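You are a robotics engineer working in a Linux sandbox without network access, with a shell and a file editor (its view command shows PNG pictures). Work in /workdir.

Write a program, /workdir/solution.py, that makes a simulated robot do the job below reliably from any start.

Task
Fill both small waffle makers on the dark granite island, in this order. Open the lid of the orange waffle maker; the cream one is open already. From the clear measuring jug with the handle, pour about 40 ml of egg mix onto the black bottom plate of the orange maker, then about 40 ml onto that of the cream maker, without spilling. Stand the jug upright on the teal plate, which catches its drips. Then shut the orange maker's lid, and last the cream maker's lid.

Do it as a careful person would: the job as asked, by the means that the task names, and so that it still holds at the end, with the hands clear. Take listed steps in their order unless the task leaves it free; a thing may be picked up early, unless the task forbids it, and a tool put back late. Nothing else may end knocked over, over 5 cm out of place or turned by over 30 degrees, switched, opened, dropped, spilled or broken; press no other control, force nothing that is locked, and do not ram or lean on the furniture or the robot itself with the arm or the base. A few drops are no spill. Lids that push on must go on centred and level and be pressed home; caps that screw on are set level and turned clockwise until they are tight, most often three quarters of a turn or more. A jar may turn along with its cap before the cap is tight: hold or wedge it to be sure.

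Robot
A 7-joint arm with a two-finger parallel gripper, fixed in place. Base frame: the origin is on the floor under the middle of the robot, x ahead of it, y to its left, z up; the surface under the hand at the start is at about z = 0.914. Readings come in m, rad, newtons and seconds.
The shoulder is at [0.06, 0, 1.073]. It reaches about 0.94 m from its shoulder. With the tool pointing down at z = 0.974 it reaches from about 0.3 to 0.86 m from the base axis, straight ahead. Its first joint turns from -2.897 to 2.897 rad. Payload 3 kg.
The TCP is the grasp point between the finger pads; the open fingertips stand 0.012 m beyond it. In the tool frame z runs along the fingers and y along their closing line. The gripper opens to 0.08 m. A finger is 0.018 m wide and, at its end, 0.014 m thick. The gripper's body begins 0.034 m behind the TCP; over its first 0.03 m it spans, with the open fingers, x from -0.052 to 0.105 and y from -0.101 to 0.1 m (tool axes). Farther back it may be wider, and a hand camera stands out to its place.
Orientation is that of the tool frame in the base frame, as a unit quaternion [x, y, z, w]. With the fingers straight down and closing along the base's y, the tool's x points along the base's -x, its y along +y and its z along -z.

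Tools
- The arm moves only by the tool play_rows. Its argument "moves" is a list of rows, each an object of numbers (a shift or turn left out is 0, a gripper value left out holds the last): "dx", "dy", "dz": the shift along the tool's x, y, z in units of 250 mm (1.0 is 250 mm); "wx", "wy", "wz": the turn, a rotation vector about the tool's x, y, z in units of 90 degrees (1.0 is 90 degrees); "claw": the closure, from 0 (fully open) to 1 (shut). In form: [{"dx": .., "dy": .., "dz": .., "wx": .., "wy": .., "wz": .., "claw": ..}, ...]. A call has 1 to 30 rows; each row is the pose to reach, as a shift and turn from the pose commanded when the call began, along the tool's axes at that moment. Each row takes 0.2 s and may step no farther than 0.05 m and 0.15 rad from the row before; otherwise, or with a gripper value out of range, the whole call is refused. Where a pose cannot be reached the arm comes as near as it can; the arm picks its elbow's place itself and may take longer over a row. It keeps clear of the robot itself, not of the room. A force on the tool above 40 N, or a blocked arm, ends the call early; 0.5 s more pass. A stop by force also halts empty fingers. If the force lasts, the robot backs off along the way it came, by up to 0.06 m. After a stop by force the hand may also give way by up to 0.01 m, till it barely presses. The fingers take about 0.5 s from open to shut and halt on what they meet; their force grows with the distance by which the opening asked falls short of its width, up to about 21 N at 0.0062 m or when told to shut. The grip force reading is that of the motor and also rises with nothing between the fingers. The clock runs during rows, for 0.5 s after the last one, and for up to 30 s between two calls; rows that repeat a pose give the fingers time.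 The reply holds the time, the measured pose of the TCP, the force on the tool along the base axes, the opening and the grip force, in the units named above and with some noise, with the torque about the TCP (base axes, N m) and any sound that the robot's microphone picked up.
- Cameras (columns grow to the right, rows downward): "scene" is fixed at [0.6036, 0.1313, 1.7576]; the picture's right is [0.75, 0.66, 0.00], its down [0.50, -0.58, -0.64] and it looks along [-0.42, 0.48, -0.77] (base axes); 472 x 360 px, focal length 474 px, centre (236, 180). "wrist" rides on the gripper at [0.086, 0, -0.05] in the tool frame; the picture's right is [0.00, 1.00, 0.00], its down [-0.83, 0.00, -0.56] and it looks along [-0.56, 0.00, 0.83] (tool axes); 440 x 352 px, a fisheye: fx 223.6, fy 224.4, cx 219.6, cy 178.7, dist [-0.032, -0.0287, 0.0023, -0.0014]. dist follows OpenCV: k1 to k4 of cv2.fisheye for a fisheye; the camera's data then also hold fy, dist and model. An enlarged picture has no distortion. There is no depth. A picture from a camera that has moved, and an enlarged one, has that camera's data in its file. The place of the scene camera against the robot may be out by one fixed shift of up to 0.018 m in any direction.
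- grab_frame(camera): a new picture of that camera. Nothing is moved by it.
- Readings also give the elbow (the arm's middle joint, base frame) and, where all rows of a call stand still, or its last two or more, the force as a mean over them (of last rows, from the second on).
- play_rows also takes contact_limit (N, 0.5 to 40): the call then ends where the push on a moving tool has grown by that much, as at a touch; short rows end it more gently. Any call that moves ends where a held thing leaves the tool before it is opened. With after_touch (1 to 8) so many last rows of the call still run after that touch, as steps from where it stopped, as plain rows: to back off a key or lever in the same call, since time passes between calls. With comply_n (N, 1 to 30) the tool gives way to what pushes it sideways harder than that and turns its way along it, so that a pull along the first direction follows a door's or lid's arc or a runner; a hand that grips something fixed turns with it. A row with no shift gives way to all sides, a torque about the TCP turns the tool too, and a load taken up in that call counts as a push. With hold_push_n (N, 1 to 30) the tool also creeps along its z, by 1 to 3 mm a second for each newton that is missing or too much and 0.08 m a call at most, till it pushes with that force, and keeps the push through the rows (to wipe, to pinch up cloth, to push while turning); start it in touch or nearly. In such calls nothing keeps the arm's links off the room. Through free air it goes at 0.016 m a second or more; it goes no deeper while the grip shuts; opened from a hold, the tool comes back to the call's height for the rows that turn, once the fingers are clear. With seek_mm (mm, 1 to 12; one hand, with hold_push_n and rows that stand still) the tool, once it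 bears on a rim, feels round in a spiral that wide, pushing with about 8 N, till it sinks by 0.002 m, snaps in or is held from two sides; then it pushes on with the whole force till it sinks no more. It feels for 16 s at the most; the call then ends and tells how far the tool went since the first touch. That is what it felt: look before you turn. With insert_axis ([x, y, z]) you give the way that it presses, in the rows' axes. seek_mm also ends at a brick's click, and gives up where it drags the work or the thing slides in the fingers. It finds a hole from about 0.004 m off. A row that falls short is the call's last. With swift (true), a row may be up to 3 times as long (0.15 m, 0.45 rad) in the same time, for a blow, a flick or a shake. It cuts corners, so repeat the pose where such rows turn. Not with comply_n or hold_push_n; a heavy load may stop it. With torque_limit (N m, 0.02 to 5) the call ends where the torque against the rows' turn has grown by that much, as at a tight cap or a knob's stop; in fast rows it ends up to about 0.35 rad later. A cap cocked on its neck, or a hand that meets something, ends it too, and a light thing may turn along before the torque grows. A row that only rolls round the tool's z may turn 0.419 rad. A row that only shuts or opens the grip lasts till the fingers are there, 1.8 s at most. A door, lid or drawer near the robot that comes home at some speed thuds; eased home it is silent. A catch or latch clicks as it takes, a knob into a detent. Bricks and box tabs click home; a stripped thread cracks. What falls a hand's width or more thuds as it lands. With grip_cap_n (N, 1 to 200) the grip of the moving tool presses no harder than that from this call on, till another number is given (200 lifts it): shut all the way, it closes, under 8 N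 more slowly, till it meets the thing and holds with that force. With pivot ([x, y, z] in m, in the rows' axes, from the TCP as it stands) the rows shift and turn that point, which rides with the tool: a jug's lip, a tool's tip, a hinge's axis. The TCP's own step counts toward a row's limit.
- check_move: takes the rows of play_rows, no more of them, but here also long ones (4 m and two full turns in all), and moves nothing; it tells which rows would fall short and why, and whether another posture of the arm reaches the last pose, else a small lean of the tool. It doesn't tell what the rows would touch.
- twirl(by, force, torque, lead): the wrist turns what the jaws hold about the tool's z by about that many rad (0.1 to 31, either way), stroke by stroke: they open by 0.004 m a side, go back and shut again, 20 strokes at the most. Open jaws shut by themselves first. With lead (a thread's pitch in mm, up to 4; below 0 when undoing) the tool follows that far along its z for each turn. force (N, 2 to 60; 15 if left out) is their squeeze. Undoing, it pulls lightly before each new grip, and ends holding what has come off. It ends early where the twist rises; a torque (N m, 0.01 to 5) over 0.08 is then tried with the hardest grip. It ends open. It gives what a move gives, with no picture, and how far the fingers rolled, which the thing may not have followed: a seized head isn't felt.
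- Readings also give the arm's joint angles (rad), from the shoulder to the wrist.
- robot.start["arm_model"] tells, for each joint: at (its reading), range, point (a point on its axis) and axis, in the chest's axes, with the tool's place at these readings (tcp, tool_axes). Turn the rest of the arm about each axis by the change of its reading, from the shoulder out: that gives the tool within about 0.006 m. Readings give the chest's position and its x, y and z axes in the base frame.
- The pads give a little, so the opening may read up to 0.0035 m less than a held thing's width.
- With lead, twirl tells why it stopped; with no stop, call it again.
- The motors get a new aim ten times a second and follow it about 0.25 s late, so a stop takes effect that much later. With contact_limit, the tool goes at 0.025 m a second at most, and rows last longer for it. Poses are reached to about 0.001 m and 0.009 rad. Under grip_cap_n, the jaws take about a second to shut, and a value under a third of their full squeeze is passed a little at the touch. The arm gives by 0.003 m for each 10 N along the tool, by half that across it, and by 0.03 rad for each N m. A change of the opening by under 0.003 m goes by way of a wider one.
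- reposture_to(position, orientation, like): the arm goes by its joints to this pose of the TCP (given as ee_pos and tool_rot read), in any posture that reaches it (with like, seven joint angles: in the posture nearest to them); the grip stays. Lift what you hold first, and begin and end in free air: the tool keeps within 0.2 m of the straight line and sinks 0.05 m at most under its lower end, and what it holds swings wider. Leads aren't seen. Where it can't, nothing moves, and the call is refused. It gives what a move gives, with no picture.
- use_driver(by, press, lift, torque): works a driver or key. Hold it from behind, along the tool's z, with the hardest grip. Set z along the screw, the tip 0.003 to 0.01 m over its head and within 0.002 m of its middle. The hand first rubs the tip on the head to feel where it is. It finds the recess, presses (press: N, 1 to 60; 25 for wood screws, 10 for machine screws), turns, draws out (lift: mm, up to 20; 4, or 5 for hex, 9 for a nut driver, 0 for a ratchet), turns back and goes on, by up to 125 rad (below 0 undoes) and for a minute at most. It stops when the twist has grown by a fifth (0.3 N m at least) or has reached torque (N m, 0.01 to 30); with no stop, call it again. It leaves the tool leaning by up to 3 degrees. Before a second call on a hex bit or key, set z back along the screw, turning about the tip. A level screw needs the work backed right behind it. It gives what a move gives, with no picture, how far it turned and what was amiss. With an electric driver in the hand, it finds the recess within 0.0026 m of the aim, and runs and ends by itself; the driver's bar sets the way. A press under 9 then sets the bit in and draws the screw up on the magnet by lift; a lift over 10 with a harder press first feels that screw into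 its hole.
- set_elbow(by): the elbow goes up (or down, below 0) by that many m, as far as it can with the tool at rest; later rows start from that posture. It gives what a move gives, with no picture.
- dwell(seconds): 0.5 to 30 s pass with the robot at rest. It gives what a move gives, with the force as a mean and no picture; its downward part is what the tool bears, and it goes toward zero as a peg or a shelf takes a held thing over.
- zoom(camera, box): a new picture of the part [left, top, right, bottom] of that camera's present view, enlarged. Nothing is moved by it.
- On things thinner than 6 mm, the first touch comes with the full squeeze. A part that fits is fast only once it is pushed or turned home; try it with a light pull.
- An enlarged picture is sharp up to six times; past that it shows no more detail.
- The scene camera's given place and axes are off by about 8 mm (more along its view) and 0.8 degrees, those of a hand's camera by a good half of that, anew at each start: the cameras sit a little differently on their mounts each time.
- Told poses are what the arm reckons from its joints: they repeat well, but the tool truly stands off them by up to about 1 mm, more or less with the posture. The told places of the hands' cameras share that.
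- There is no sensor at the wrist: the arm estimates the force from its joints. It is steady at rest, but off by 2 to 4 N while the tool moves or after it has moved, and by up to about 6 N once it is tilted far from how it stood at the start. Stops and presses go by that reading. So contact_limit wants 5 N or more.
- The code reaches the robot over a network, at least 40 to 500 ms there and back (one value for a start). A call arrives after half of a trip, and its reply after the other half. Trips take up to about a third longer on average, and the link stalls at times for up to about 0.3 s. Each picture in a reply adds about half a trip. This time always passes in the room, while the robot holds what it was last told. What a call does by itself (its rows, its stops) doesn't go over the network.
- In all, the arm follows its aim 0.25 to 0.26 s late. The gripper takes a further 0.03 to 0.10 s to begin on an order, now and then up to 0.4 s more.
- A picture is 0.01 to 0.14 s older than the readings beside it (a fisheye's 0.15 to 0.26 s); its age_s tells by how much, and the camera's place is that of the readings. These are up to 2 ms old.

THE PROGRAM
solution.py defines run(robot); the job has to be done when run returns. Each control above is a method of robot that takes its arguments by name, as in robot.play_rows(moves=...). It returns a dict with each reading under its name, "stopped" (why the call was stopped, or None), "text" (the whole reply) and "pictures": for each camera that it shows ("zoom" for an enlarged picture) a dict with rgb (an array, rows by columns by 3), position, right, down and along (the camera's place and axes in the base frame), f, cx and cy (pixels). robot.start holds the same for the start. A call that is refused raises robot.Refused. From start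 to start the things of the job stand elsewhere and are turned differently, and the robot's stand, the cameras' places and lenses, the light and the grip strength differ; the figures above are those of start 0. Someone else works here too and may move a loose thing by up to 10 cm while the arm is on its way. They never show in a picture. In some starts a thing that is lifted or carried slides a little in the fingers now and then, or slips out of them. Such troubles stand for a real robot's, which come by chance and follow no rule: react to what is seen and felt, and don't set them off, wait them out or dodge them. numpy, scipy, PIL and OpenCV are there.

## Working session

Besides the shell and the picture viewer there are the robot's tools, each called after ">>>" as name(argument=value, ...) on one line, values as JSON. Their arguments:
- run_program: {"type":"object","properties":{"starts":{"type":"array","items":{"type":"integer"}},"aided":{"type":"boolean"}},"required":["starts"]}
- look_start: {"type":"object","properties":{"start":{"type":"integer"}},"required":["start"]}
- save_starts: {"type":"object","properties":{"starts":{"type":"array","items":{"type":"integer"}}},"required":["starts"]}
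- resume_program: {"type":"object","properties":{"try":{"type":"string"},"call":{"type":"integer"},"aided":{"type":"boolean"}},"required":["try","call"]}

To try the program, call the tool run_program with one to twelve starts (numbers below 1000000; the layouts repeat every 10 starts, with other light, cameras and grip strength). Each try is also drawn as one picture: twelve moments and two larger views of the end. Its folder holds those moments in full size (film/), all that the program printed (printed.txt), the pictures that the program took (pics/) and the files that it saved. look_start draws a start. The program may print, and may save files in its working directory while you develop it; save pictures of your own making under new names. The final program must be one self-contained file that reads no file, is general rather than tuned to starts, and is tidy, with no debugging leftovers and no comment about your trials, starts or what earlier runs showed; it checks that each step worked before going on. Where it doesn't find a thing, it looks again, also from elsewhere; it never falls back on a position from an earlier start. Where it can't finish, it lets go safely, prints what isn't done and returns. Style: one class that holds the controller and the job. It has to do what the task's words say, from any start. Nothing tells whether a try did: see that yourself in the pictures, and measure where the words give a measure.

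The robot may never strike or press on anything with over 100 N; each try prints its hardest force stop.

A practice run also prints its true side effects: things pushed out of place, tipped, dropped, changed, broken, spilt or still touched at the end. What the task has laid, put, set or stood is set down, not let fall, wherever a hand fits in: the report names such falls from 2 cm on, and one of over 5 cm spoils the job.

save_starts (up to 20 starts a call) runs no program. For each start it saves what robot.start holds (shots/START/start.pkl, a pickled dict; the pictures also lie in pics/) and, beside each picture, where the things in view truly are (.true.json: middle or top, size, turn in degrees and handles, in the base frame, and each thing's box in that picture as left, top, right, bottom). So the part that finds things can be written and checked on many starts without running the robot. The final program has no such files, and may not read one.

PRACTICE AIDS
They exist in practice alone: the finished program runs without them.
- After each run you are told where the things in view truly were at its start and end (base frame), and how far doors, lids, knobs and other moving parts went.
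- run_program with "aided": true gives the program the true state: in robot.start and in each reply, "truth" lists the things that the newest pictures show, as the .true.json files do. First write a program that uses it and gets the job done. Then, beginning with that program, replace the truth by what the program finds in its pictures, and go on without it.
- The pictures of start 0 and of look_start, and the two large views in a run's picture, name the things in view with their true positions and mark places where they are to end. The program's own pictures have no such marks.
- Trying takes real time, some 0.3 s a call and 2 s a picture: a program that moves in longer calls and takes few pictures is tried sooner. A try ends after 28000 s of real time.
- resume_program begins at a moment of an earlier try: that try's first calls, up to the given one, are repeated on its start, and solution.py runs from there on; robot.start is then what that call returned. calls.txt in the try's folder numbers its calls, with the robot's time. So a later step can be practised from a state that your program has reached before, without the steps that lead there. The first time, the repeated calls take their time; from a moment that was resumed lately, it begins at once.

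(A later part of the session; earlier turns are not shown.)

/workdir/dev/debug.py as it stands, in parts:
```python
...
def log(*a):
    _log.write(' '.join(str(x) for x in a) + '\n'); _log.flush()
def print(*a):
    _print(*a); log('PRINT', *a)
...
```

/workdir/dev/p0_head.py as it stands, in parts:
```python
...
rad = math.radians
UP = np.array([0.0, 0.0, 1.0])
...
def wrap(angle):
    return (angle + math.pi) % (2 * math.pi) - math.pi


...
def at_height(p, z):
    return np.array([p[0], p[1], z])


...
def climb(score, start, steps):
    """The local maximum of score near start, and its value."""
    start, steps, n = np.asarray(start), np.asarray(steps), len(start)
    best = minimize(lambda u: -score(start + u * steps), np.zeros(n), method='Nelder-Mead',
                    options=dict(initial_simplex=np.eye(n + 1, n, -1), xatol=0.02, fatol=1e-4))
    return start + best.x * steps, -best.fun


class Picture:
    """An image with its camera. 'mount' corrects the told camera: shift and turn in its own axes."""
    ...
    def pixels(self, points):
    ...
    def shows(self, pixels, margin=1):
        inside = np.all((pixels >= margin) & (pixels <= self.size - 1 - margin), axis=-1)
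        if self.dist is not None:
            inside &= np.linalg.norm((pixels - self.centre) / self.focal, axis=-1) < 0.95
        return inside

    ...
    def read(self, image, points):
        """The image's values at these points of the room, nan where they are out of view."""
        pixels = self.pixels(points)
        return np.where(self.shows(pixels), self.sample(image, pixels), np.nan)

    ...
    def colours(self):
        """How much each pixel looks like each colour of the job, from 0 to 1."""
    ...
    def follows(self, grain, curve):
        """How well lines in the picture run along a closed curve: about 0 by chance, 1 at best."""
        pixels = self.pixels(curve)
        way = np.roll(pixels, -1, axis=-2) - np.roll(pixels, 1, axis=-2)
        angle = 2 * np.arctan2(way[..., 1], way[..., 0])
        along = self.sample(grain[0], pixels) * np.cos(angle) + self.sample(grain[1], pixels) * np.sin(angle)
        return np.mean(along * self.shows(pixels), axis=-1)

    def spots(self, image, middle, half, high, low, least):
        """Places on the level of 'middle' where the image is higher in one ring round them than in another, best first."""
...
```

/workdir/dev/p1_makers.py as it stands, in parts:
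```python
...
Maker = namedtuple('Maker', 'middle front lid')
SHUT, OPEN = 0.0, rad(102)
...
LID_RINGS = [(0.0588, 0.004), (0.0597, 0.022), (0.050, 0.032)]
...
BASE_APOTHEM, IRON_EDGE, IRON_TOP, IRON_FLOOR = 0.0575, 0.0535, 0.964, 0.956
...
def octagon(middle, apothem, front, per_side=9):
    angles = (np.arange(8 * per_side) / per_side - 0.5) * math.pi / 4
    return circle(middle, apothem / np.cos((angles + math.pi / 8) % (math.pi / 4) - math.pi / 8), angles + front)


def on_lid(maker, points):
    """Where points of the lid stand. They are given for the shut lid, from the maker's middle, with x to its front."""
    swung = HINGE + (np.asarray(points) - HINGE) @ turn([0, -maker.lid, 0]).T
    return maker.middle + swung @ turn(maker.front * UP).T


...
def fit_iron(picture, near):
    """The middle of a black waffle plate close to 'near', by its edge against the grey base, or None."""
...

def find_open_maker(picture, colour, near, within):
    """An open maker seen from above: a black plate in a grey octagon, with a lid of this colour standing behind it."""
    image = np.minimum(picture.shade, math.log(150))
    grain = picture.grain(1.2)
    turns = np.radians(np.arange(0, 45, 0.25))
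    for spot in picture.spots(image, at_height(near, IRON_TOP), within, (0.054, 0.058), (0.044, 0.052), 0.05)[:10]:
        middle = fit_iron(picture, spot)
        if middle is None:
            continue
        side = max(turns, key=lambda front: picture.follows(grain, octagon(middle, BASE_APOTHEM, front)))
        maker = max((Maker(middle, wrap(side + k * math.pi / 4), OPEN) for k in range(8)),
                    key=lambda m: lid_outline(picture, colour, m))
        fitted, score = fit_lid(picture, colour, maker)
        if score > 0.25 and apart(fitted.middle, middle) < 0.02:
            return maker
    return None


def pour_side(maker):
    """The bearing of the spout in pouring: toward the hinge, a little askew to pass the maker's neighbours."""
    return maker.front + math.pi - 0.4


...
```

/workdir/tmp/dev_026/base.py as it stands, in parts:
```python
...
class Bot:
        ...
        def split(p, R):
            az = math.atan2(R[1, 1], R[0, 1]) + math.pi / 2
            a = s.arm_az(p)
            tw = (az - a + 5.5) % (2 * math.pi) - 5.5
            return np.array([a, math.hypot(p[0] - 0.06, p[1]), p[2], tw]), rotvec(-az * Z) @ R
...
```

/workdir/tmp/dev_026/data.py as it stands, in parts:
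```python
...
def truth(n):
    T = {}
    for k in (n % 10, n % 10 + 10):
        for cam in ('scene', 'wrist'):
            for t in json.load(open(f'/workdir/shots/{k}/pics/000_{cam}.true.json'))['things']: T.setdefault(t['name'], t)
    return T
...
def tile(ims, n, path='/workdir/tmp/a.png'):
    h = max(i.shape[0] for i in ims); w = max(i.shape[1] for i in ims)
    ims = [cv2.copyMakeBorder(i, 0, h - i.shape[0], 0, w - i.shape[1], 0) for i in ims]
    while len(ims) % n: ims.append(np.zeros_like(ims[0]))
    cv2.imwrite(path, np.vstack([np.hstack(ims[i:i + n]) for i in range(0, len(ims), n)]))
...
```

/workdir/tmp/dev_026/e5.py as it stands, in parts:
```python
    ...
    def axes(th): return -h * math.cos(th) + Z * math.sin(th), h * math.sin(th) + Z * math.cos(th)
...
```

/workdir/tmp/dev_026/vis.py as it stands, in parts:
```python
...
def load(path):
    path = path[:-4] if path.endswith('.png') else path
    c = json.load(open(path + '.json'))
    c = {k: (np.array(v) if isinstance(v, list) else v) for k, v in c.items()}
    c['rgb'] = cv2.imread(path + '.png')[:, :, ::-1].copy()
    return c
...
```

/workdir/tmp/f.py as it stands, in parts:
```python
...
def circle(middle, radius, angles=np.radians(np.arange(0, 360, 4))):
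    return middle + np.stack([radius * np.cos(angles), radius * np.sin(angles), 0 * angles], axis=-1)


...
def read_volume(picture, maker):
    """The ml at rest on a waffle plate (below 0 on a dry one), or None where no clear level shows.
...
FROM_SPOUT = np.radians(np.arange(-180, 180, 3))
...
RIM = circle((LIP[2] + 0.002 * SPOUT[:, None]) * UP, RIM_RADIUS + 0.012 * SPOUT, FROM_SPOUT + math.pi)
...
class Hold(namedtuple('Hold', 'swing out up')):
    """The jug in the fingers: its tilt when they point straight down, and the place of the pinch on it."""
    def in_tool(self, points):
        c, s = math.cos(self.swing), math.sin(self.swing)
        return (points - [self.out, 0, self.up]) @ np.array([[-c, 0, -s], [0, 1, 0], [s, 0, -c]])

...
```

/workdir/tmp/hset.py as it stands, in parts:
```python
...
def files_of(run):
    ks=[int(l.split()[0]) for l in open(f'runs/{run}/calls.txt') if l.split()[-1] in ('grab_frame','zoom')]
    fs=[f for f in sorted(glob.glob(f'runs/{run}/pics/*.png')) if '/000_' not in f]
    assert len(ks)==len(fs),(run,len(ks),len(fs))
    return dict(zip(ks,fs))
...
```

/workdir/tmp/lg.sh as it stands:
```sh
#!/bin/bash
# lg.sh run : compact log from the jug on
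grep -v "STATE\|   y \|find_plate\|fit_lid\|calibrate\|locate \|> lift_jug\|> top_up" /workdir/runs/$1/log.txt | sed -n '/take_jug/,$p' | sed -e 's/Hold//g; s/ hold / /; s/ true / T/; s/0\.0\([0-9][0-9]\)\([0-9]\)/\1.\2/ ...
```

```bash
cd /workdir; python3 - <<'E'
p='dev/p1_makers.py'; s=open(p).read()
a=s.index('def find_open_maker'); b=s.index('def pour_side')
s=s[:a]+'''def lid_face(picture, colour, maker):
    """How much of the coloured frame round the lid's black plate shows where it should, from 0 to 1."""
    rings = np.array([octagon(LID_RINGS[0][1] * UP, apothem, 0, 3) for apothem in (0.04, 0.054, 0.0555, 0.057, 0.0585)])
    shades = np.nan_to_num(picture.read(picture.colours[colour], on_lid(maker, rings)))
    return np.mean(shades[1:].max(axis=0) - shades[0])


def find_open_maker(picture, colour, near, within):
    """An open maker seen from above: a black plate in a grey octagon, with a lid of this colour standing behind it."""
    image = np.minimum(picture.shade, math.log(150))
    grain = picture.grain(1.2)
    turns = np.radians(np.arange(0, 45, 0.25))
    for spot in picture.spots(image, at_height(near, IRON_TOP), within, (0.054, 0.058), (0.044, 0.052), 0.05)[:10]:
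        middle = fit_iron(picture, spot)
        if middle is None:
            continue
        side = max(turns, key=lambda front: picture.follows(grain, octagon(middle, BASE_APOTHEM, front)))
        for maker in (Maker(middle, wrap(side + k * math.pi / 4), OPEN) for k in range(8)):
            if lid_face(picture, colour, maker) > 0.35:
                return maker
    return None


'''+s[b:]
open(p,'w').write(s)
E
grep -h "fit_lid" runs/027_start1?/log.txt | awk '{print $2, $4, $5, $7}' | sed 's/)//g' | sort | awk '{k=$1" "$2; s[k]=s[k]" "$3"/"int($4)} END{for(k in s) print k, s[k]}' | cut -c1-260
cat > tmp/h6.py <<'E'
import sys; sys.path.insert(0,'tmp')
from hset import *
N=pickle.load(open('tmp/mounts27.pkl','rb')); S=pickle.load(open('tmp/hset.pkl','rb'))
np.set_printoptions(precision=1,suppress=True,linewidth=150)
E=[]
for s in S:
    P=Picture(s['c'],N[int(s['run'][-2:])]); T=Hold(*s['T']); fine=P.grain(1.6)
    def sc(v): return P.follows(fine,s['p']+(Hold(*v[:3]).in_tool(RIM)+[0,v[3],0])@s['R'].T)
    v,score=climb(sc,[*T,0],[0.01,0.001,0.001,0.001])
    E.append([int(s['run'][-2:]),math.degrees(T.swing),math.degrees(v[0]-T[0]),*(1e3*(v[1:]-[*T[1:],0])),100*score,100*sc([*T,0]),P.dist is None])
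E=np.array(E)
for n in range(10,20):
    a=E[(E[:,0]==n)&(E[:,1]>55)]
    if len(a): print(n,len(a),'mean',a[:,2:8].mean(0),'sd',a[:,2:7].std(0))
print(E[E[:,1]<55])
E
python3 tmp/h6.py
```

```text
orange 0  0.527/1 0.598/1 0.601/0 0.635/3 0.663/2 0.695/1 0.714/0 0.724/1 0.730/1 0.755/1
orange 102  0.671/2 0.673/0 0.699/2 0.743/0 0.754/1 0.807/1
cream 102  0.422/4 0.473/5 0.500/5 0.516/4 0.530/3 0.536/5 0.546/2 0.647/1 0.667/4 0.698/2 0.755/2
10 18 mean [-0.2 -1.8 -0.8  0.6 58.  50.1] sd [0.6 1.3 1.5 0.5 3.2]
11 15 mean [-0.6 -2.  -0.   0.2 58.1 48.8] sd [0.5 1.4 1.1 0.6 3.1]
12 15 mean [-0.4 -2.1 -0.9  0.6 59.7 47.6] sd [0.4 1.  0.8 0.3 3.2]
13 12 mean [-0.3 -1.5 -0.3  0.2 58.2 52.5] sd [0.5 1.3 1.3 0.3 3.3]
14 12 mean [-0.5 -2.2 -1.2  0.1 58.7 42.5] sd [0.6 1.4 1.1 0.3 3. ]
15 13 mean [-0.4 -2.7 -1.   0.5 59.4 43. ] sd [0.3 1.5 1.  0.3 2.3]
16 8 mean [-0.4 -2.7 -1.6 -0.5 42.2 36.4] sd [1.  2.6 2.4 0.7 4.9]
18 18 mean [ 0.1 -2.4 -1.9  0.2 60.2 52. ] sd [0.8 1.5 1.5 0.4 2.7]
19 14 mean [ 0.  -3.3 -1.4  0.3 60.  49.6] sd [0.3 1.3 1.  0.4 3.5]
[[10.  16.8  0.6 -0.4 -2.7  0.5 33.   5.5  0. ]
 [10.  17.1  0.9 -0.4 -2.8  0.4 31.7  4.2  0. ]
 [10.  11.2  0.1 -3.1 -0.9  1.  26.7  0.6  0. ]
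 [11.   0.7 -0.3  0.3 -2.6  1.8 14.6 -0.2  0. ]
 [12.   3.7  0.2 -2.5 -2.1  0.1 26.  -2.6  0. ]
 [13.   5.   0.3 -1.4 -1.4  0.5 26.2  6.6  0. ]
 [14.   3.8  1.4  3.   1.5 -0.5  9.5 -3.   0. ]
 [15.   5.   0.7 -1.9  5.1 -0.4  6.1 -2.4  0. ]
 [16.   7.  -1.8 -1.4  0.3  0.1 31.8  0.4  0. ]
 [17.  12.   2.3 -2.2 -0.1 -6.7 15.7 -8.3  0. ]
 [17.  26.8 -3.1 -2.  -0.5  0.1 37.7  2.7  0. ]
 [18.   5.   0.2  0.2 -2.6  0.2 22.6  4.2  0. ]
 [18.  24.2 -0.6  1.6 -1.8  0.6 35.4 25.9  0. ]
 [18.  -1.1 -0.5 -4.5 -0.6  1.  21.3 -4.5  0. ]
 [18.  -1.7  0.2 -0.1 -3.3  1.6 19.2 -1.1  0. ]
 [19.  14.7 -0.1 -0.7 -2.4  0.3 33.7 -1.6  0. ]
 [19.  48.7  0.7 -0.8 -2.6  0.  57.4 53.   0. ]]
```

```bash
cd /workdir; cat > tmp/h7.py <<'E'
import sys; sys.path.insert(0,'tmp')
from hset import *
N=pickle.load(open('tmp/mounts27.pkl','rb')); S=pickle.load(open('tmp/hset.pkl','rb'))
np.set_printoptions(precision=2,suppress=True,linewidth=150)
for s in S:
    s['P']=Picture(s['c'],N[int(s['run'][-2:])]); s['T']=Hold(*s['T']); s['g']=s['P'].grain(1.6)
def rim(v):
    sp=np.exp(-(FROM_SPOUT/(v[4]/100))**2)
    return circle(np.array([v[5]/1e3,0,0])+(v[1]/1e3+v[3]/1e3*sp[:,None])*UP,v[0]/1e3+v[2]/1e3*sp,FROM_SPOUT+math.pi)
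def total(curve,A): return np.mean([s['P'].follows(s['g'],s['p']+s['T'].in_tool(curve)@s['R'].T) for s in A])
hi=[s for s in S if s['T'].swing>rad(55)]; lo=[s for s in S if s['T'].swing<rad(55)]
for name,f in (('hi',lambda c:total(c,hi[::2])),('lo',lambda c:total(c,lo)),('both',lambda c:total(c,lo)+total(c,hi[::3]))):
    v0=[58,144,12,2,32,0]; v,sc=climb(lambda v:f(rim(v)),v0,[1,1,2,1,4,1]); print(name,v,'%.3f -> %.3f'%(f(rim(v0)),sc))
for v0 in ([48,8,0],[47,20,0],[49,0,0]):
    v,sc=climb(lambda v:total(circle(np.array([v[2]/1e3,0,v[1]/1e3]),v[0]/1e3),lo),v0,[1,2,1]); print('bottom',v,sc)
E
time python3 tmp/h7.py
```

```text
hi [ 59.28 144.18  10.49   1.27  33.97   0.33] 0.481 -> 0.555
lo [ 57.87 146.35   9.29   1.72  25.8    1.07] 0.047 -> 0.251
both [ 58.41 145.36   9.71   1.31  33.37   1.87] 0.522 -> 0.794
bottom [46.22 20.91  2.12] 0.28469246732778697
bottom [46.29 20.73  2.12] 0.28468942469015374
bottom [46.17 20.8   2.08] 0.28459018077017756
real	0m4.450s
user	0m4.187s
sys	0m0.464s
```

```bash
cd /workdir; cat > tmp/h8.py <<'E'
import sys; sys.path.insert(0,'tmp')
from hset import *
N=pickle.load(open('tmp/mounts27.pkl','rb')); S=pickle.load(open('tmp/hset.pkl','rb'))
np.set_printoptions(precision=1,suppress=True,linewidth=150)
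SP=np.exp(-(FROM_SPOUT/0.33)**2)
RIM=circle((0.1452+0.0013*SP[:,None])*UP,0.0587+0.0103*SP,FROM_SPOUT+math.pi)
def fit_hold(picture, position, axes, expected, leeway):
    def likeness(grain, swing, pinch):
        rim = Hold(swing, 0, 0).in_tool(RIM[::2] - pinch[..., None, :]) @ axes.T + position
        return picture.follows(grain, rim)/ np.maximum(picture.shows(picture.pixels(rim)).mean(axis=-1),0.5)
    near = expected.swing < rad(40)
    coarse, fine = picture.grain(3.5 if near else 2.5), picture.grain(2.4 if near else 1.6)
    step=0.001 if near else 0.0015
    pinches = np.mgrid[0.076:0.112:step, 0:1, 0.11:0.146:step].reshape(3, -1).T
    doubt = 3 * np.linalg.norm(pinches - [expected.out, 0, expected.up], axis=1)
    starts = []
    for swing in expected.swing + np.arange(-leeway, leeway, rad(1.5)):
        scores = likeness(coarse, swing, pinches) - doubt
        starts.append((scores.max(), [swing, *pinches[scores.argmax()]]))
    fits=[climb(lambda v: likeness(fine, v[0], v[1:]), start, [0.015, 0.001, 0.0005, 0.001]) for _, start in sorted(starts, reverse=True)[:6]]
    v, score = max(fits, key=lambda f: f[1]-3*math.hypot(f[0][1]-expected.out,f[0][3]-expected.up))
    false=max([sc for sc,st in starts if abs(st[0]-v[0])>rad(10)] or [0])
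    return Hold(v[0],v[1],v[3]),v[2],score,false,max(starts)[0]
E=[]
for s in S:
    P=Picture(s['c'],N[int(s['run'][-2:])]); T=Hold(*s['T']); t=time.time()
    if T.swing<rad(20): ex,lw=Hold(rad(12),0.091,0.118),rad(20)
    elif P.dist is not None: ex,lw=Hold(rad(55),0.091,0.121),rad(40)
    else: ex,lw=Hold(T.swing+0.05,0.091,0.121),rad(12)
    h,side,score,false,top=fit_hold(P,s['p'],s['R'],ex,lw)
    E.append([int(s['run'][-2:]),math.degrees(T.swing),math.degrees(h[0]-T[0]),1e3*(h[1]-T[1])+1.5,1e3*(h[2]-T[2]),1e3*side,100*score,100*top,100*false,time.time()-t,P.dist is None])
E=np.array(E)
for n in range(10,20):
    a=E[(E[:,0]==n)&(E[:,-1]==1)]
    if len(a): print(n,len(a),'mean',a[:,2:10].mean(0),'sd',a[:,2:7].std(0),'max',np.abs(a[:,2:5]).max(0))
print(E[E[:,-1]==0][:,:-1])
E
time python3 tmp/h8.py
```

```text
10 16 mean [-0.3  0.   0.8 -0.7 60.9 49.5 21.3  0.2] sd [0.4 1.1 1.  0.4 1.9] max [0.8 2.4 3. ]
11 12 mean [-0.4 -0.5  1.2 -0.4 59.6 47.3 18.5  0.2] sd [0.2 1.4 0.8 0.4 3.1] max [0.9 3.4 3.1]
12 13 mean [-0.6  0.9  1.4 -0.7 61.8 51.1 20.5  0.2] sd [0.4 0.9 0.8 0.4 2.4] max [1.7 2.5 3.2]
13 10 mean [-0.5  1.1  2.  -0.3 61.5 50.6 21.5  0.2] sd [0.6 1.6 1.6 0.3 2.5] max [1.3 3.6 4.6]
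14 9 mean [-0.4 -0.3  0.4 -0.5 62.3 51.3 21.4  0.2] sd [0.6 1.4 1.3 0.4 2.9] max [1.5 3.  3.1]
15 11 mean [-0.6 -0.5  1.2 -0.7 61.5 49.7 21.   0.2] sd [0.4 1.4 1.2 0.4 2.5] max [1.1 2.3 3.6]
18 16 mean [-0.2 -0.1  0.6 -0.3 62.8 50.8 22.3  0.2] sd [0.3 1.6 1.  0.2 2.2] max [1.  3.6 3. ]
19 12 mean [-0.2 -0.7  0.7 -0.3 62.3 52.  22.1  0.2] sd [0.3 1.2 1.1 0.4 2.4] max [0.9 2.5 3.9]
[[ 10.   16.8  -2.1  -0.6   2.9  -0.2  63.5  49.   43.6   0.8]
 [ 10.   17.1  -3.3  -0.5   3.9  -0.   60.4  45.5  39.    0.8]
 [ 10.   11.2 -12.3 -16.5  17.8  -0.3  60.7  42.9  38.9   0.8]
 [ 10.   73.8  -1.6   0.3   2.8  -0.3  50.1  42.2  27.2   0.7]
 [ 10.   79.5  -0.3   2.    1.6  -0.2  51.   42.   28.6   0.7]
 [ 11.    0.7  -2.2 -15.7   4.1   3.2  41.8  28.8  21.7   0.8]
 [ 11.   63.1  -1.2   1.7   3.1   0.1  58.4  49.5  28.6   0.6]
 [ 11.   74.9  -1.9   0.9   2.2   0.1  64.2  51.9  26.2   0.6]
 [ 11.   82.3  -0.6   1.3   2.3   0.3  61.8  48.6  24.6   0.6]
 [ 12.    3.7  -9.9 -16.5  14.5  -1.5  56.1  38.2  36.8   0.8]
 [ 12.   69.7  -0.7   2.2   1.8  -0.3  54.3  43.4  33.3   0.6]
 [ 12.   75.8  -1.    2.9   2.7  -0.4  52.4  42.9  26.3   0.6]
 [ 13.    5.   -8.1 -11.3  12.6  -0.2  58.7  43.   36.5   0.8]
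 [ 13.   66.9  -0.6   1.8   1.8  -0.1  57.3  48.   31.7   0.7]
 [ 13.   77.5   0.1   2.7   1.   -0.3  50.8  41.8  27.6   0.7]
 [ 14.    3.8  -5.8 -13.3   7.4  -1.1  52.5  37.2  28.8   0.8]
 [ 14.   69.8  -0.1   1.7   0.1   0.1  61.3  51.3  30.7   0.7]
 [ 14.   71.1  -1.4   0.8   2.3  -0.   59.6  49.7  32.3   0.7]
 [ 14.   79.9  -0.6   1.5   1.    0.4  56.8  46.2  28.2   0.7]
 [ 15.    5.   -5.  -13.7   6.4   0.2  51.7  35.5  28.7   0.8]
 [ 15.   70.9  -0.9   1.7   1.5  -0.2  59.   48.4  29.9   0.6]
 [ 15.   76.1  -0.6   0.8   1.   -0.3  57.3  47.8  30.4   0.7]
 [ 16.    7.   -9.   -9.8  13.1   0.3  63.1  45.2  41.5   0.8]
 [ 16.   65.1  -2.6   1.7   3.   -0.4  55.6  45.8  33.6   0.7]
 [ 16.   78.9   0.4   1.3  -0.2   0.8  42.1  35.5  23.6   0.7]
 [ 16.   81.8   0.5  -2.   -2.9   1.8  41.5  33.6  23.5   0.6]
 [ 16.   85.    1.3  -4.8  -4.7   1.   42.9  34.2  23.1   0.8]
 [ 16.   85.    1.5  -4.3  -4.9   1.2  42.   33.5  22.9   0.7]
 [ 16.   87.9  -0.2  -0.5  -0.4   0.9  40.8  32.6  21.9   0.7]
 [ 16.   88.8  -0.4  -2.4  -0.6   1.3  40.   32.5  21.9   0.7]
 [ 16.   87.7  -0.5   2.2   2.   -0.1  44.6  34.4  26.1   0.7]
 [ 17.   12.   -1.1   0.7   0.   -0.8  65.5  52.7  45.8   0.9]
 [ 17.   26.8  -4.4   1.9   3.6  -0.2  64.8  53.   36.6   0.7]
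 [ 18.    5.   -9.7 -13.2  14.5  -0.3  53.6  37.   35.7   0.8]
 [ 18.   24.2  -1.3   3.6   1.1  -0.5  69.4  55.7  34.9   0.6]
 [ 18.   68.1   0.1   1.8   0.2  -0.1  56.9  45.7  33.6   0.6]
 [ 18.   82.6  -2.6   2.1   2.7  -0.1  54.4  44.9  22.7   0.6]
 [ 18.   -1.1  -7.  -18.4  10.4   0.5  51.3  33.   29.8   0.8]
 [ 18.   -1.7  -4.6 -10.4   6.4  -0.2  47.2  34.4  30.7   0.9]
 [ 19.   14.7 -12.4  -8.1  17.5  -0.7  71.4  52.4  51.7   0.8]
 [ 19.   48.7   0.4   1.8  -0.1  -0.2  63.4  51.6  31.    0.7]
 [ 19.   73.7  -0.1   1.7   1.1  -0.   57.4  47.9  29.1   0.7]
 [ 19.   79.9  -0.2   0.4   1.2   0.2  50.7  42.2  27.4   0.6]]
real	0m50.203s
user	0m49.051s
sys	0m1.340s
```

```bash
cd /workdir; python3 - <<'E'
p='tmp/h8.py'; s=open(p).read()
a=s.index('def fit_hold'); b=s.index('E=[]')
s=s[:a]+'''def fit_hold(picture, position, axes, expected, leeway):
    def likeness(grain, swing, pinch):
        rim = Hold(swing, 0, 0).in_tool(RIM[::2] - pinch[..., None, :]) @ axes.T + position
        return picture.follows(grain, rim) - 20 * np.maximum(expected.out - 0.002 - pinch[..., 0], 0)
    near = expected.swing < rad(40)
    coarse, fine = picture.grain(3.5 if near else 2.5), picture.grain(2.4 if near else 1.6)
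    pinches = np.mgrid[expected.out-0.006:0.112:0.00125, 0:1, 0.11:0.146:0.00125].reshape(3, -1).T
    starts = []
    for swing in expected.swing + np.arange(-leeway, leeway, rad(1.5)):
        scores = likeness(coarse, swing, pinches)
        starts.append((scores.max(), [swing, *pinches[scores.argmax()]]))
    fits=[climb(lambda v: likeness(fine, v[0], v[1:]), start, [0.015, 0.001, 0.0005, 0.001]) for _, start in sorted(starts, reverse=True)[:6]]
    v, score = max(fits, key=lambda f: f[1])
    false=max([sc for sc,st in starts if abs(st[0]-v[0])>rad(10)] or [0])
    return Hold(v[0],v[1],v[3]),v[2],score,false,max(starts)[0]
'''+s[b:]
s=s.replace("Hold(rad(12),0.091,0.118)","Hold(rad(12),0.083 if T.out<0.085 else 0.091,0.118)").replace("Hold(T.swing+0.05,0.091,0.121)","Hold(T.swing+0.05,min(T.out-0.0015,0.091),0.121)")
s=s.replace("print(E[E[:,-1]==0][:,:-1])","a=E[E[:,-1]==0][:,:-1]; print(a[a[:,1]<55]); a=a[a[:,1]>55]; print(np.abs(a[:,2:5]).max(0),a[:,2:5].std(0),a[:,6].min())")
s=s.replace("0.1452+","0.1447+")
open(p,'w').write(s)
E
time python3 tmp/h8.py
```

```text
10 16 mean [-0.3  0.6  0.6 -0.5 60.9 50.9 22.9  0.2] sd [0.6 1.5 1.5 0.4 1.9] max [1.2 3.2 3.5]
11 12 mean [-0.5 -0.2  0.9 -0.3 59.7 50.1 21.2  0.2] sd [0.3 1.7 1.1 0.3 3.1] max [1.1 3.4 3.6]
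12 13 mean [-0.6  1.   0.9 -0.6 61.8 52.8 22.   0.1] sd [0.4 0.9 0.8 0.4 2.4] max [1.7 2.5 2.7]
13 10 mean [-0.6  0.9  1.6 -0.3 61.5 51.9 22.4  0.2] sd [0.5 1.6 1.6 0.3 2.5] max [1.3 3.6 4.1]
14 9 mean [-0.4 -0.3 -0.  -0.5 62.3 53.  22.5  0.2] sd [0.6 1.4 1.2 0.4 2.9] max [1.5 3.  2.6]
15 11 mean [-0.7 -0.6  0.8 -0.6 61.6 51.6 21.6  0.2] sd [0.4 1.3 1.2 0.4 2.5] max [1.1 2.  3.1]
18 16 mean [-0.2  0.1  0.2 -0.3 62.8 53.8 24.2  0.2] sd [0.3 1.5 0.9 0.3 2.2] max [1.  3.6 2.6]
19 12 mean [-0.4  0.2  0.9 -0.3 62.4 53.6 23.7  0.2] sd [0.4 1.5 1.3 0.3 2.4] max [1.  2.6 3.4]
[[10.  16.8 -2.9 -0.8  3.2 -0.2 31.8 25.5 22.7  0.4]
 [10.  17.1 -3.4 -0.6  3.5 -0.  30.2 23.8 20.9  0.3]
 [10.  11.2 -2.3 -1.3  2.5 -0.7 25.2 20.6 15.6  0.3]
 [11.   0.7  1.1 -1.4 -2.2  1.4 16.8 12.9  6.3  0.3]
 [12.   3.7 -2.6 -3.3  3.1 -1.5 23.4 18.3 14.2  0.3]
 [13.   5.  -1.8 -1.5  2.6 -0.5 24.3 19.7 13.5  0.3]
 [14.   3.8 -0.3 -0.3 -1.9 -0.7 21.  17.  10.7  0.3]
 [15.   5.   1.9  0.9 -4.4 -0.3 20.5 16.8  9.1  0.3]
 [16.   7.  -2.8 -1.   3.2  0.1 28.8 22.4 16.3  0.3]
 [17.  12.  -1.1  0.7 -0.5 -0.8 32.8 26.  15.2  0.3]
 [17.  26.8 -4.   1.5  3.2 -0.2 42.5 36.  23.2  0.4]
 [18.   5.  -3.7 -2.4  4.6 -0.4 22.8 18.  15.6  0.3]
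 [18.  24.2  3.3  3.1 -6.3 -0.4 35.9 29.2 27.4  0.4]
 [18.  -1.1  0.6 -1.4 -1.   1.  20.  16.1 10.2  0.3]
 [18.  -1.7  2.5  1.1 -3.9  0.6 20.5 16.7 12.1  0.3]
 [19.  14.7 -6.5 -2.4  8.4 -0.7 32.9 26.4 24.8  0.3]
 [19.  48.7  1.3  1.2 -2.  -0.1 58.9 48.5 31.4  0.5]]
[2.6 3.1 3.9] [0.9 1.4 1.6] 39.953845670762604
real	0m33.485s
user	0m33.304s
sys	0m0.368s
```

```bash
cd /workdir
cat > tmp/v1.py <<'E'
import sys; sys.path.insert(0,'tmp')
from hset import *
N=pickle.load(open('tmp/mounts27.pkl','rb'))
ims=[]
for n in (11,12,13,14,15,18,19,10):
    run=f'027_start{n}'; F=files_of(run); out=[]; V=None; m=None; L=open(f'runs/{run}/log.txt').read().split('\n')
    for i,l in enumerate(L):
        r=re.match(r'\[(\d+) \d+s\] approach Maker\(([-\d.]+),([-\d.]+),([-\d.]+)',l)
        if r: m=Maker(np.array([float(r[2]),float(r[3]),IRON_TOP]),rad(float(r[4])),OPEN); V=None
        r=re.match(r'\[(\d+) \d+s\] read_volume (\S+)',l)
        if r:
            V=eval(r[2]); kv=int(r[1])
            if V is None and len(ims)<2 and n==19: ims.append(cv2.resize((load(F[kv])['rgb'][:,:,::-1]*1.6).clip(0,255).astype(np.uint8),(480,480)))
        r=re.match(r'   tip \[(\d+) ',l)
        if r and V is not None and int(r[1])+1 in F:
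            P=Picture(load(F[int(r[1])+1]),N[n]); mid=fit_iron(P,m.middle); v=read_volume(P,m._replace(middle=mid)); out.append('%.0f:%s'%(V,None if v is None else round(v))); V=None
            if n==12 and len(out) in (1,2): keep=globals().setdefault('keep',[]); keep.append(cv2.resize((P.rgb[:,:,::-1]*1.6).clip(0,255).astype(np.uint8),(480,480)))
    print(n,*out)
tile(keep+ims,2)
E
python3 tmp/v1.py
```

```text
11 15:None 36:None 36:None 36:None 36:None 36:None 36:None 36:None
12 17:None 36:None 14:None 30:None 35:None 36:None 35:None
13 17:None 35:None 12:None 30:None
14 15:None 17:None 35:None
15 14:None 34:None 15:None 34:None 35:None
18 15:22 35:39 -9:None 26:None 26:None 26:None 27:None 28:None 27:None
19 16:None -10:None 27:None 37:None
10 -12:None -12:None -12:None -12:None 29:None -9:None -10:-9 -9:None 21:None 34:None
```

View /workdir/tmp/a.png

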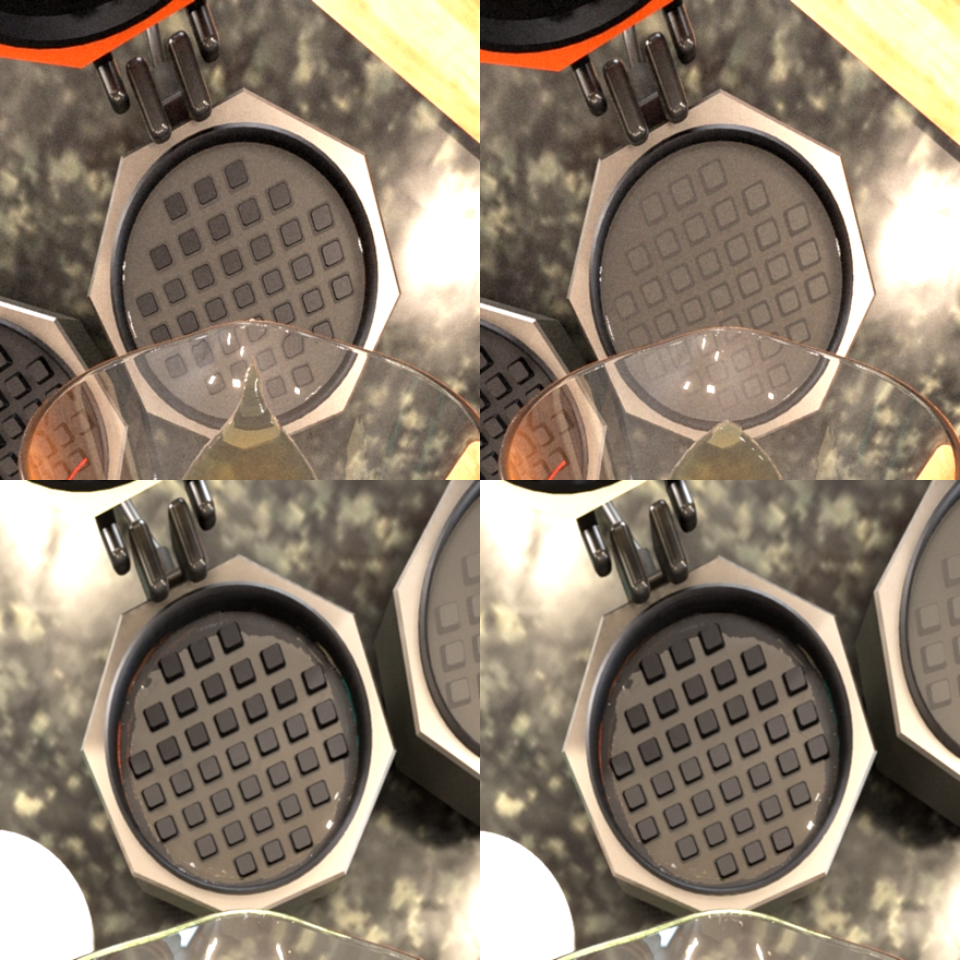

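```bash
cd /workdir; cat > tmp/h9.py <<'E'
import sys; sys.path.insert(0,'tmp')
from hset import *
N=pickle.load(open('tmp/mounts27.pkl','rb')); S=pickle.load(open('tmp/hset.pkl','rb'))
np.set_printoptions(precision=1,suppress=True,linewidth=170)
SP=np.exp(-(FROM_SPOUT/0.33)**2)
RIM=circle((0.1447+0.0013*SP[:,None])*UP,0.0587+0.0103*SP,FROM_SPOUT+math.pi)
def fit_hold(picture, position, axes, expected, leeway, mode, w):
    def likeness(grain, swing, pinch):
        place=lambda c: Hold(swing, 0, 0).in_tool(c - pinch[..., None, :]) @ axes.T + position
        extra = place(circle(0.008*UP,0.048)[::2]) if mode=='bottom' else circle(place(0.021*UP[None]),0.0465)[...,::2,:] if mode=='pool' else place(circle(0.0*UP,0.049)[::2])
        return picture.follows(grain, place(RIM[::2])) + w*picture.follows(G,extra) - 20 * np.maximum(expected.out - 0.002 - pinch[..., 0], 0)
    coarse, fine = picture.grain(3.5), picture.grain(2.4); G=picture.grain(1.6)
    pinches = np.mgrid[expected.out-0.004:0.104:0.00125, 0:1, 0.11:0.146:0.00125].reshape(3, -1).T
    starts = []
    for swing in expected.swing + np.arange(-leeway, leeway, rad(1.5)):
        scores = likeness(coarse, swing, pinches)
        starts.append((scores.max(), [swing, *pinches[scores.argmax()]]))
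    fits=[climb(lambda v: likeness(fine, v[0], v[1:]), start, [0.015, 0.001, 0.0005, 0.001]) for _, start in sorted(starts, reverse=True)[:6]]
    v, score = max(fits, key=lambda f: f[1])
    return Hold(v[0],v[1],v[3]),v[2],score
for mode,w in (('bottom',0.5),('pool',0.5),('pool',0.25),('foot',0.5)):
  E=[]
  for s in S:
    T=Hold(*s['T'])
    if T.swing>rad(30): continue
    P=Picture(s['c'],N[int(s['run'][-2:])])
    h,side,score=fit_hold(P,s['p'],s['R'],Hold(rad(14),0.083 if T.out<0.085 else 0.091,0.118),rad(20),mode,w)
    E.append([math.degrees(T.swing),math.degrees(h[0]-T[0]),1e3*(h[1]-T[1])+1.5,1e3*(h[2]-T[2]),100*score])
  print(mode,w); print(np.array(E).T)
E
time python3 tmp/h9.py; python3 -c "
import sys; sys.path.insert(0,'dev')
from data import *
for k,t in truth(3).items():
    if 'blender' in k or 'bowl' in k: print(k,t.get('centre'),t.get('size'),t.get('yaw'),t.get('foot_top_z'))"
```

```text
bottom 0.5
[[16.8 17.1 11.2  0.7  3.7  5.   3.8  5.   7.  12.  26.8  5.  24.2 -1.1 -1.7 14.7]
 [-0.6 -1.2 -1.3  1.8  1.  -1.3 -0.5  0.5 -1.  -0.2 -1.4  2.   0.   0.5  2.7  0.1]
 [-0.3 -0.5 -1.4 -1.3 -0.7 -1.4  0.2  1.4 -1.   0.7  1.5  1.8  3.4 -1.8  1.1  1.6]
 [ 0.8  1.4  1.5 -2.8 -1.9  2.1 -2.1 -3.3  1.2 -1.7 -1.5 -3.3 -1.4 -0.8 -4.2 -1.8]
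 [44.9 41.1 39.4 23.4 31.6 34.3 32.6 30.2 43.4 49.4 51.5 33.3 48.5 36.1 34.2 47.2]]
pool 0.5
[[16.8 17.1 11.2  0.7  3.7  5.   3.8  5.   7.  12.  26.8  5.  24.2 -1.1 -1.7 14.7]
 [ 3.   3.1  0.6  0.6  0.7 -0.1  0.7  2.1  0.4  1.8  3.   2.2  0.6  1.1  2.1  2.3]
 [ 2.3  2.3 -1.7 -1.5 -1.  -1.5 -0.7  0.8 -1.   0.9  1.3  1.7  3.4 -1.6  1.3  1.4]
 [-4.6 -4.6 -0.1 -1.8 -1.4  1.1 -2.6 -4.5 -0.1 -3.9 -8.7 -3.4 -2.3 -1.3 -3.6 -4.4]
 [42.5 40.6 40.1 25.8 35.3 38.7 33.2 33.1 45.3 50.9 49.4 38.  46.3 37.9 38.3 48.2]]
pool 0.25
[[16.8 17.1 11.2  0.7  3.7  5.   3.8  5.   7.  12.  26.8  5.  24.2 -1.1 -1.7 14.7]
 [ 3.   3.1  0.6  0.6  0.9 -0.1  0.7  2.1 -0.3  1.7 -1.1  2.2  0.6  1.1  2.   2.2]
 [ 2.3  2.3 -1.7 -1.5 -0.7 -1.5 -0.6  0.7 -0.9  0.9  1.5  1.7  3.4 -1.5  1.3  1.4]
 [-4.6 -4.6 -0.1 -1.8 -1.8  1.1 -2.6 -4.4  0.6 -3.9 -2.  -3.4 -2.3 -1.4 -3.6 -4.2]
 [36.1 34.5 32.  21.3 29.2 31.2 27.  26.8 36.3 41.5 42.7 29.7 38.5 28.9 29.4 39.4]]
foot 0.5
[[16.8 17.1 11.2  0.7  3.7  5.   3.8  5.   7.  12.  26.8  5.  24.2 -1.1 -1.7 14.7]
 [-0.8 -1.3 -2.6  2.4  1.6  0.9 -0.6  2.7  0.3 -0.4 -1.8  2.5 -0.6  0.7  3.2  0.2]
 [-0.3 -0.5 -1.2 -1.  -0.8 -0.8  0.4  0.6  1.3  0.7  1.5  1.6  3.4 -1.9  0.8  1.5]
 [ 1.   1.6  2.7 -3.3 -2.5 -0.4 -2.1 -5.  -1.5 -1.4 -0.9 -3.7 -0.5 -0.9 -4.5 -1.9]
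 [41.7 39.  36.  23.  30.3 32.9 27.7 27.3 37.1 44.2 50.  31.  47.6 33.7 31.7 43. ]]
blender cup [-0.172, 0.542, 1.195] [0.097, 0.097, 0.175] -176.0 [1.108, 1.283]
blender lid [-0.172, 0.542, 1.107] [0.107, 0.107, 0.038] -176.0 [1.088, 1.126]
blender base [-0.175, 0.521, 1.02] [0.186, 0.229, 0.212] -176.0 [0.914, 1.126]
square white bowl [0.03, 0.635, 0.945] [0.165, 0.165, 0.061] -172.0 [0.914, 0.975]
green pinch bowl [0.2, 0.525, 0.935] [0.081, 0.079, 0.043] -180.0 [0.914, 0.957]
white pinch bowl [0.197, 0.628, 0.935] [0.081, 0.079, 0.043] 180.0 [0.914, 0.957]
real	0m25.549s
user	0m25.481s
sys	0m0.208s
```

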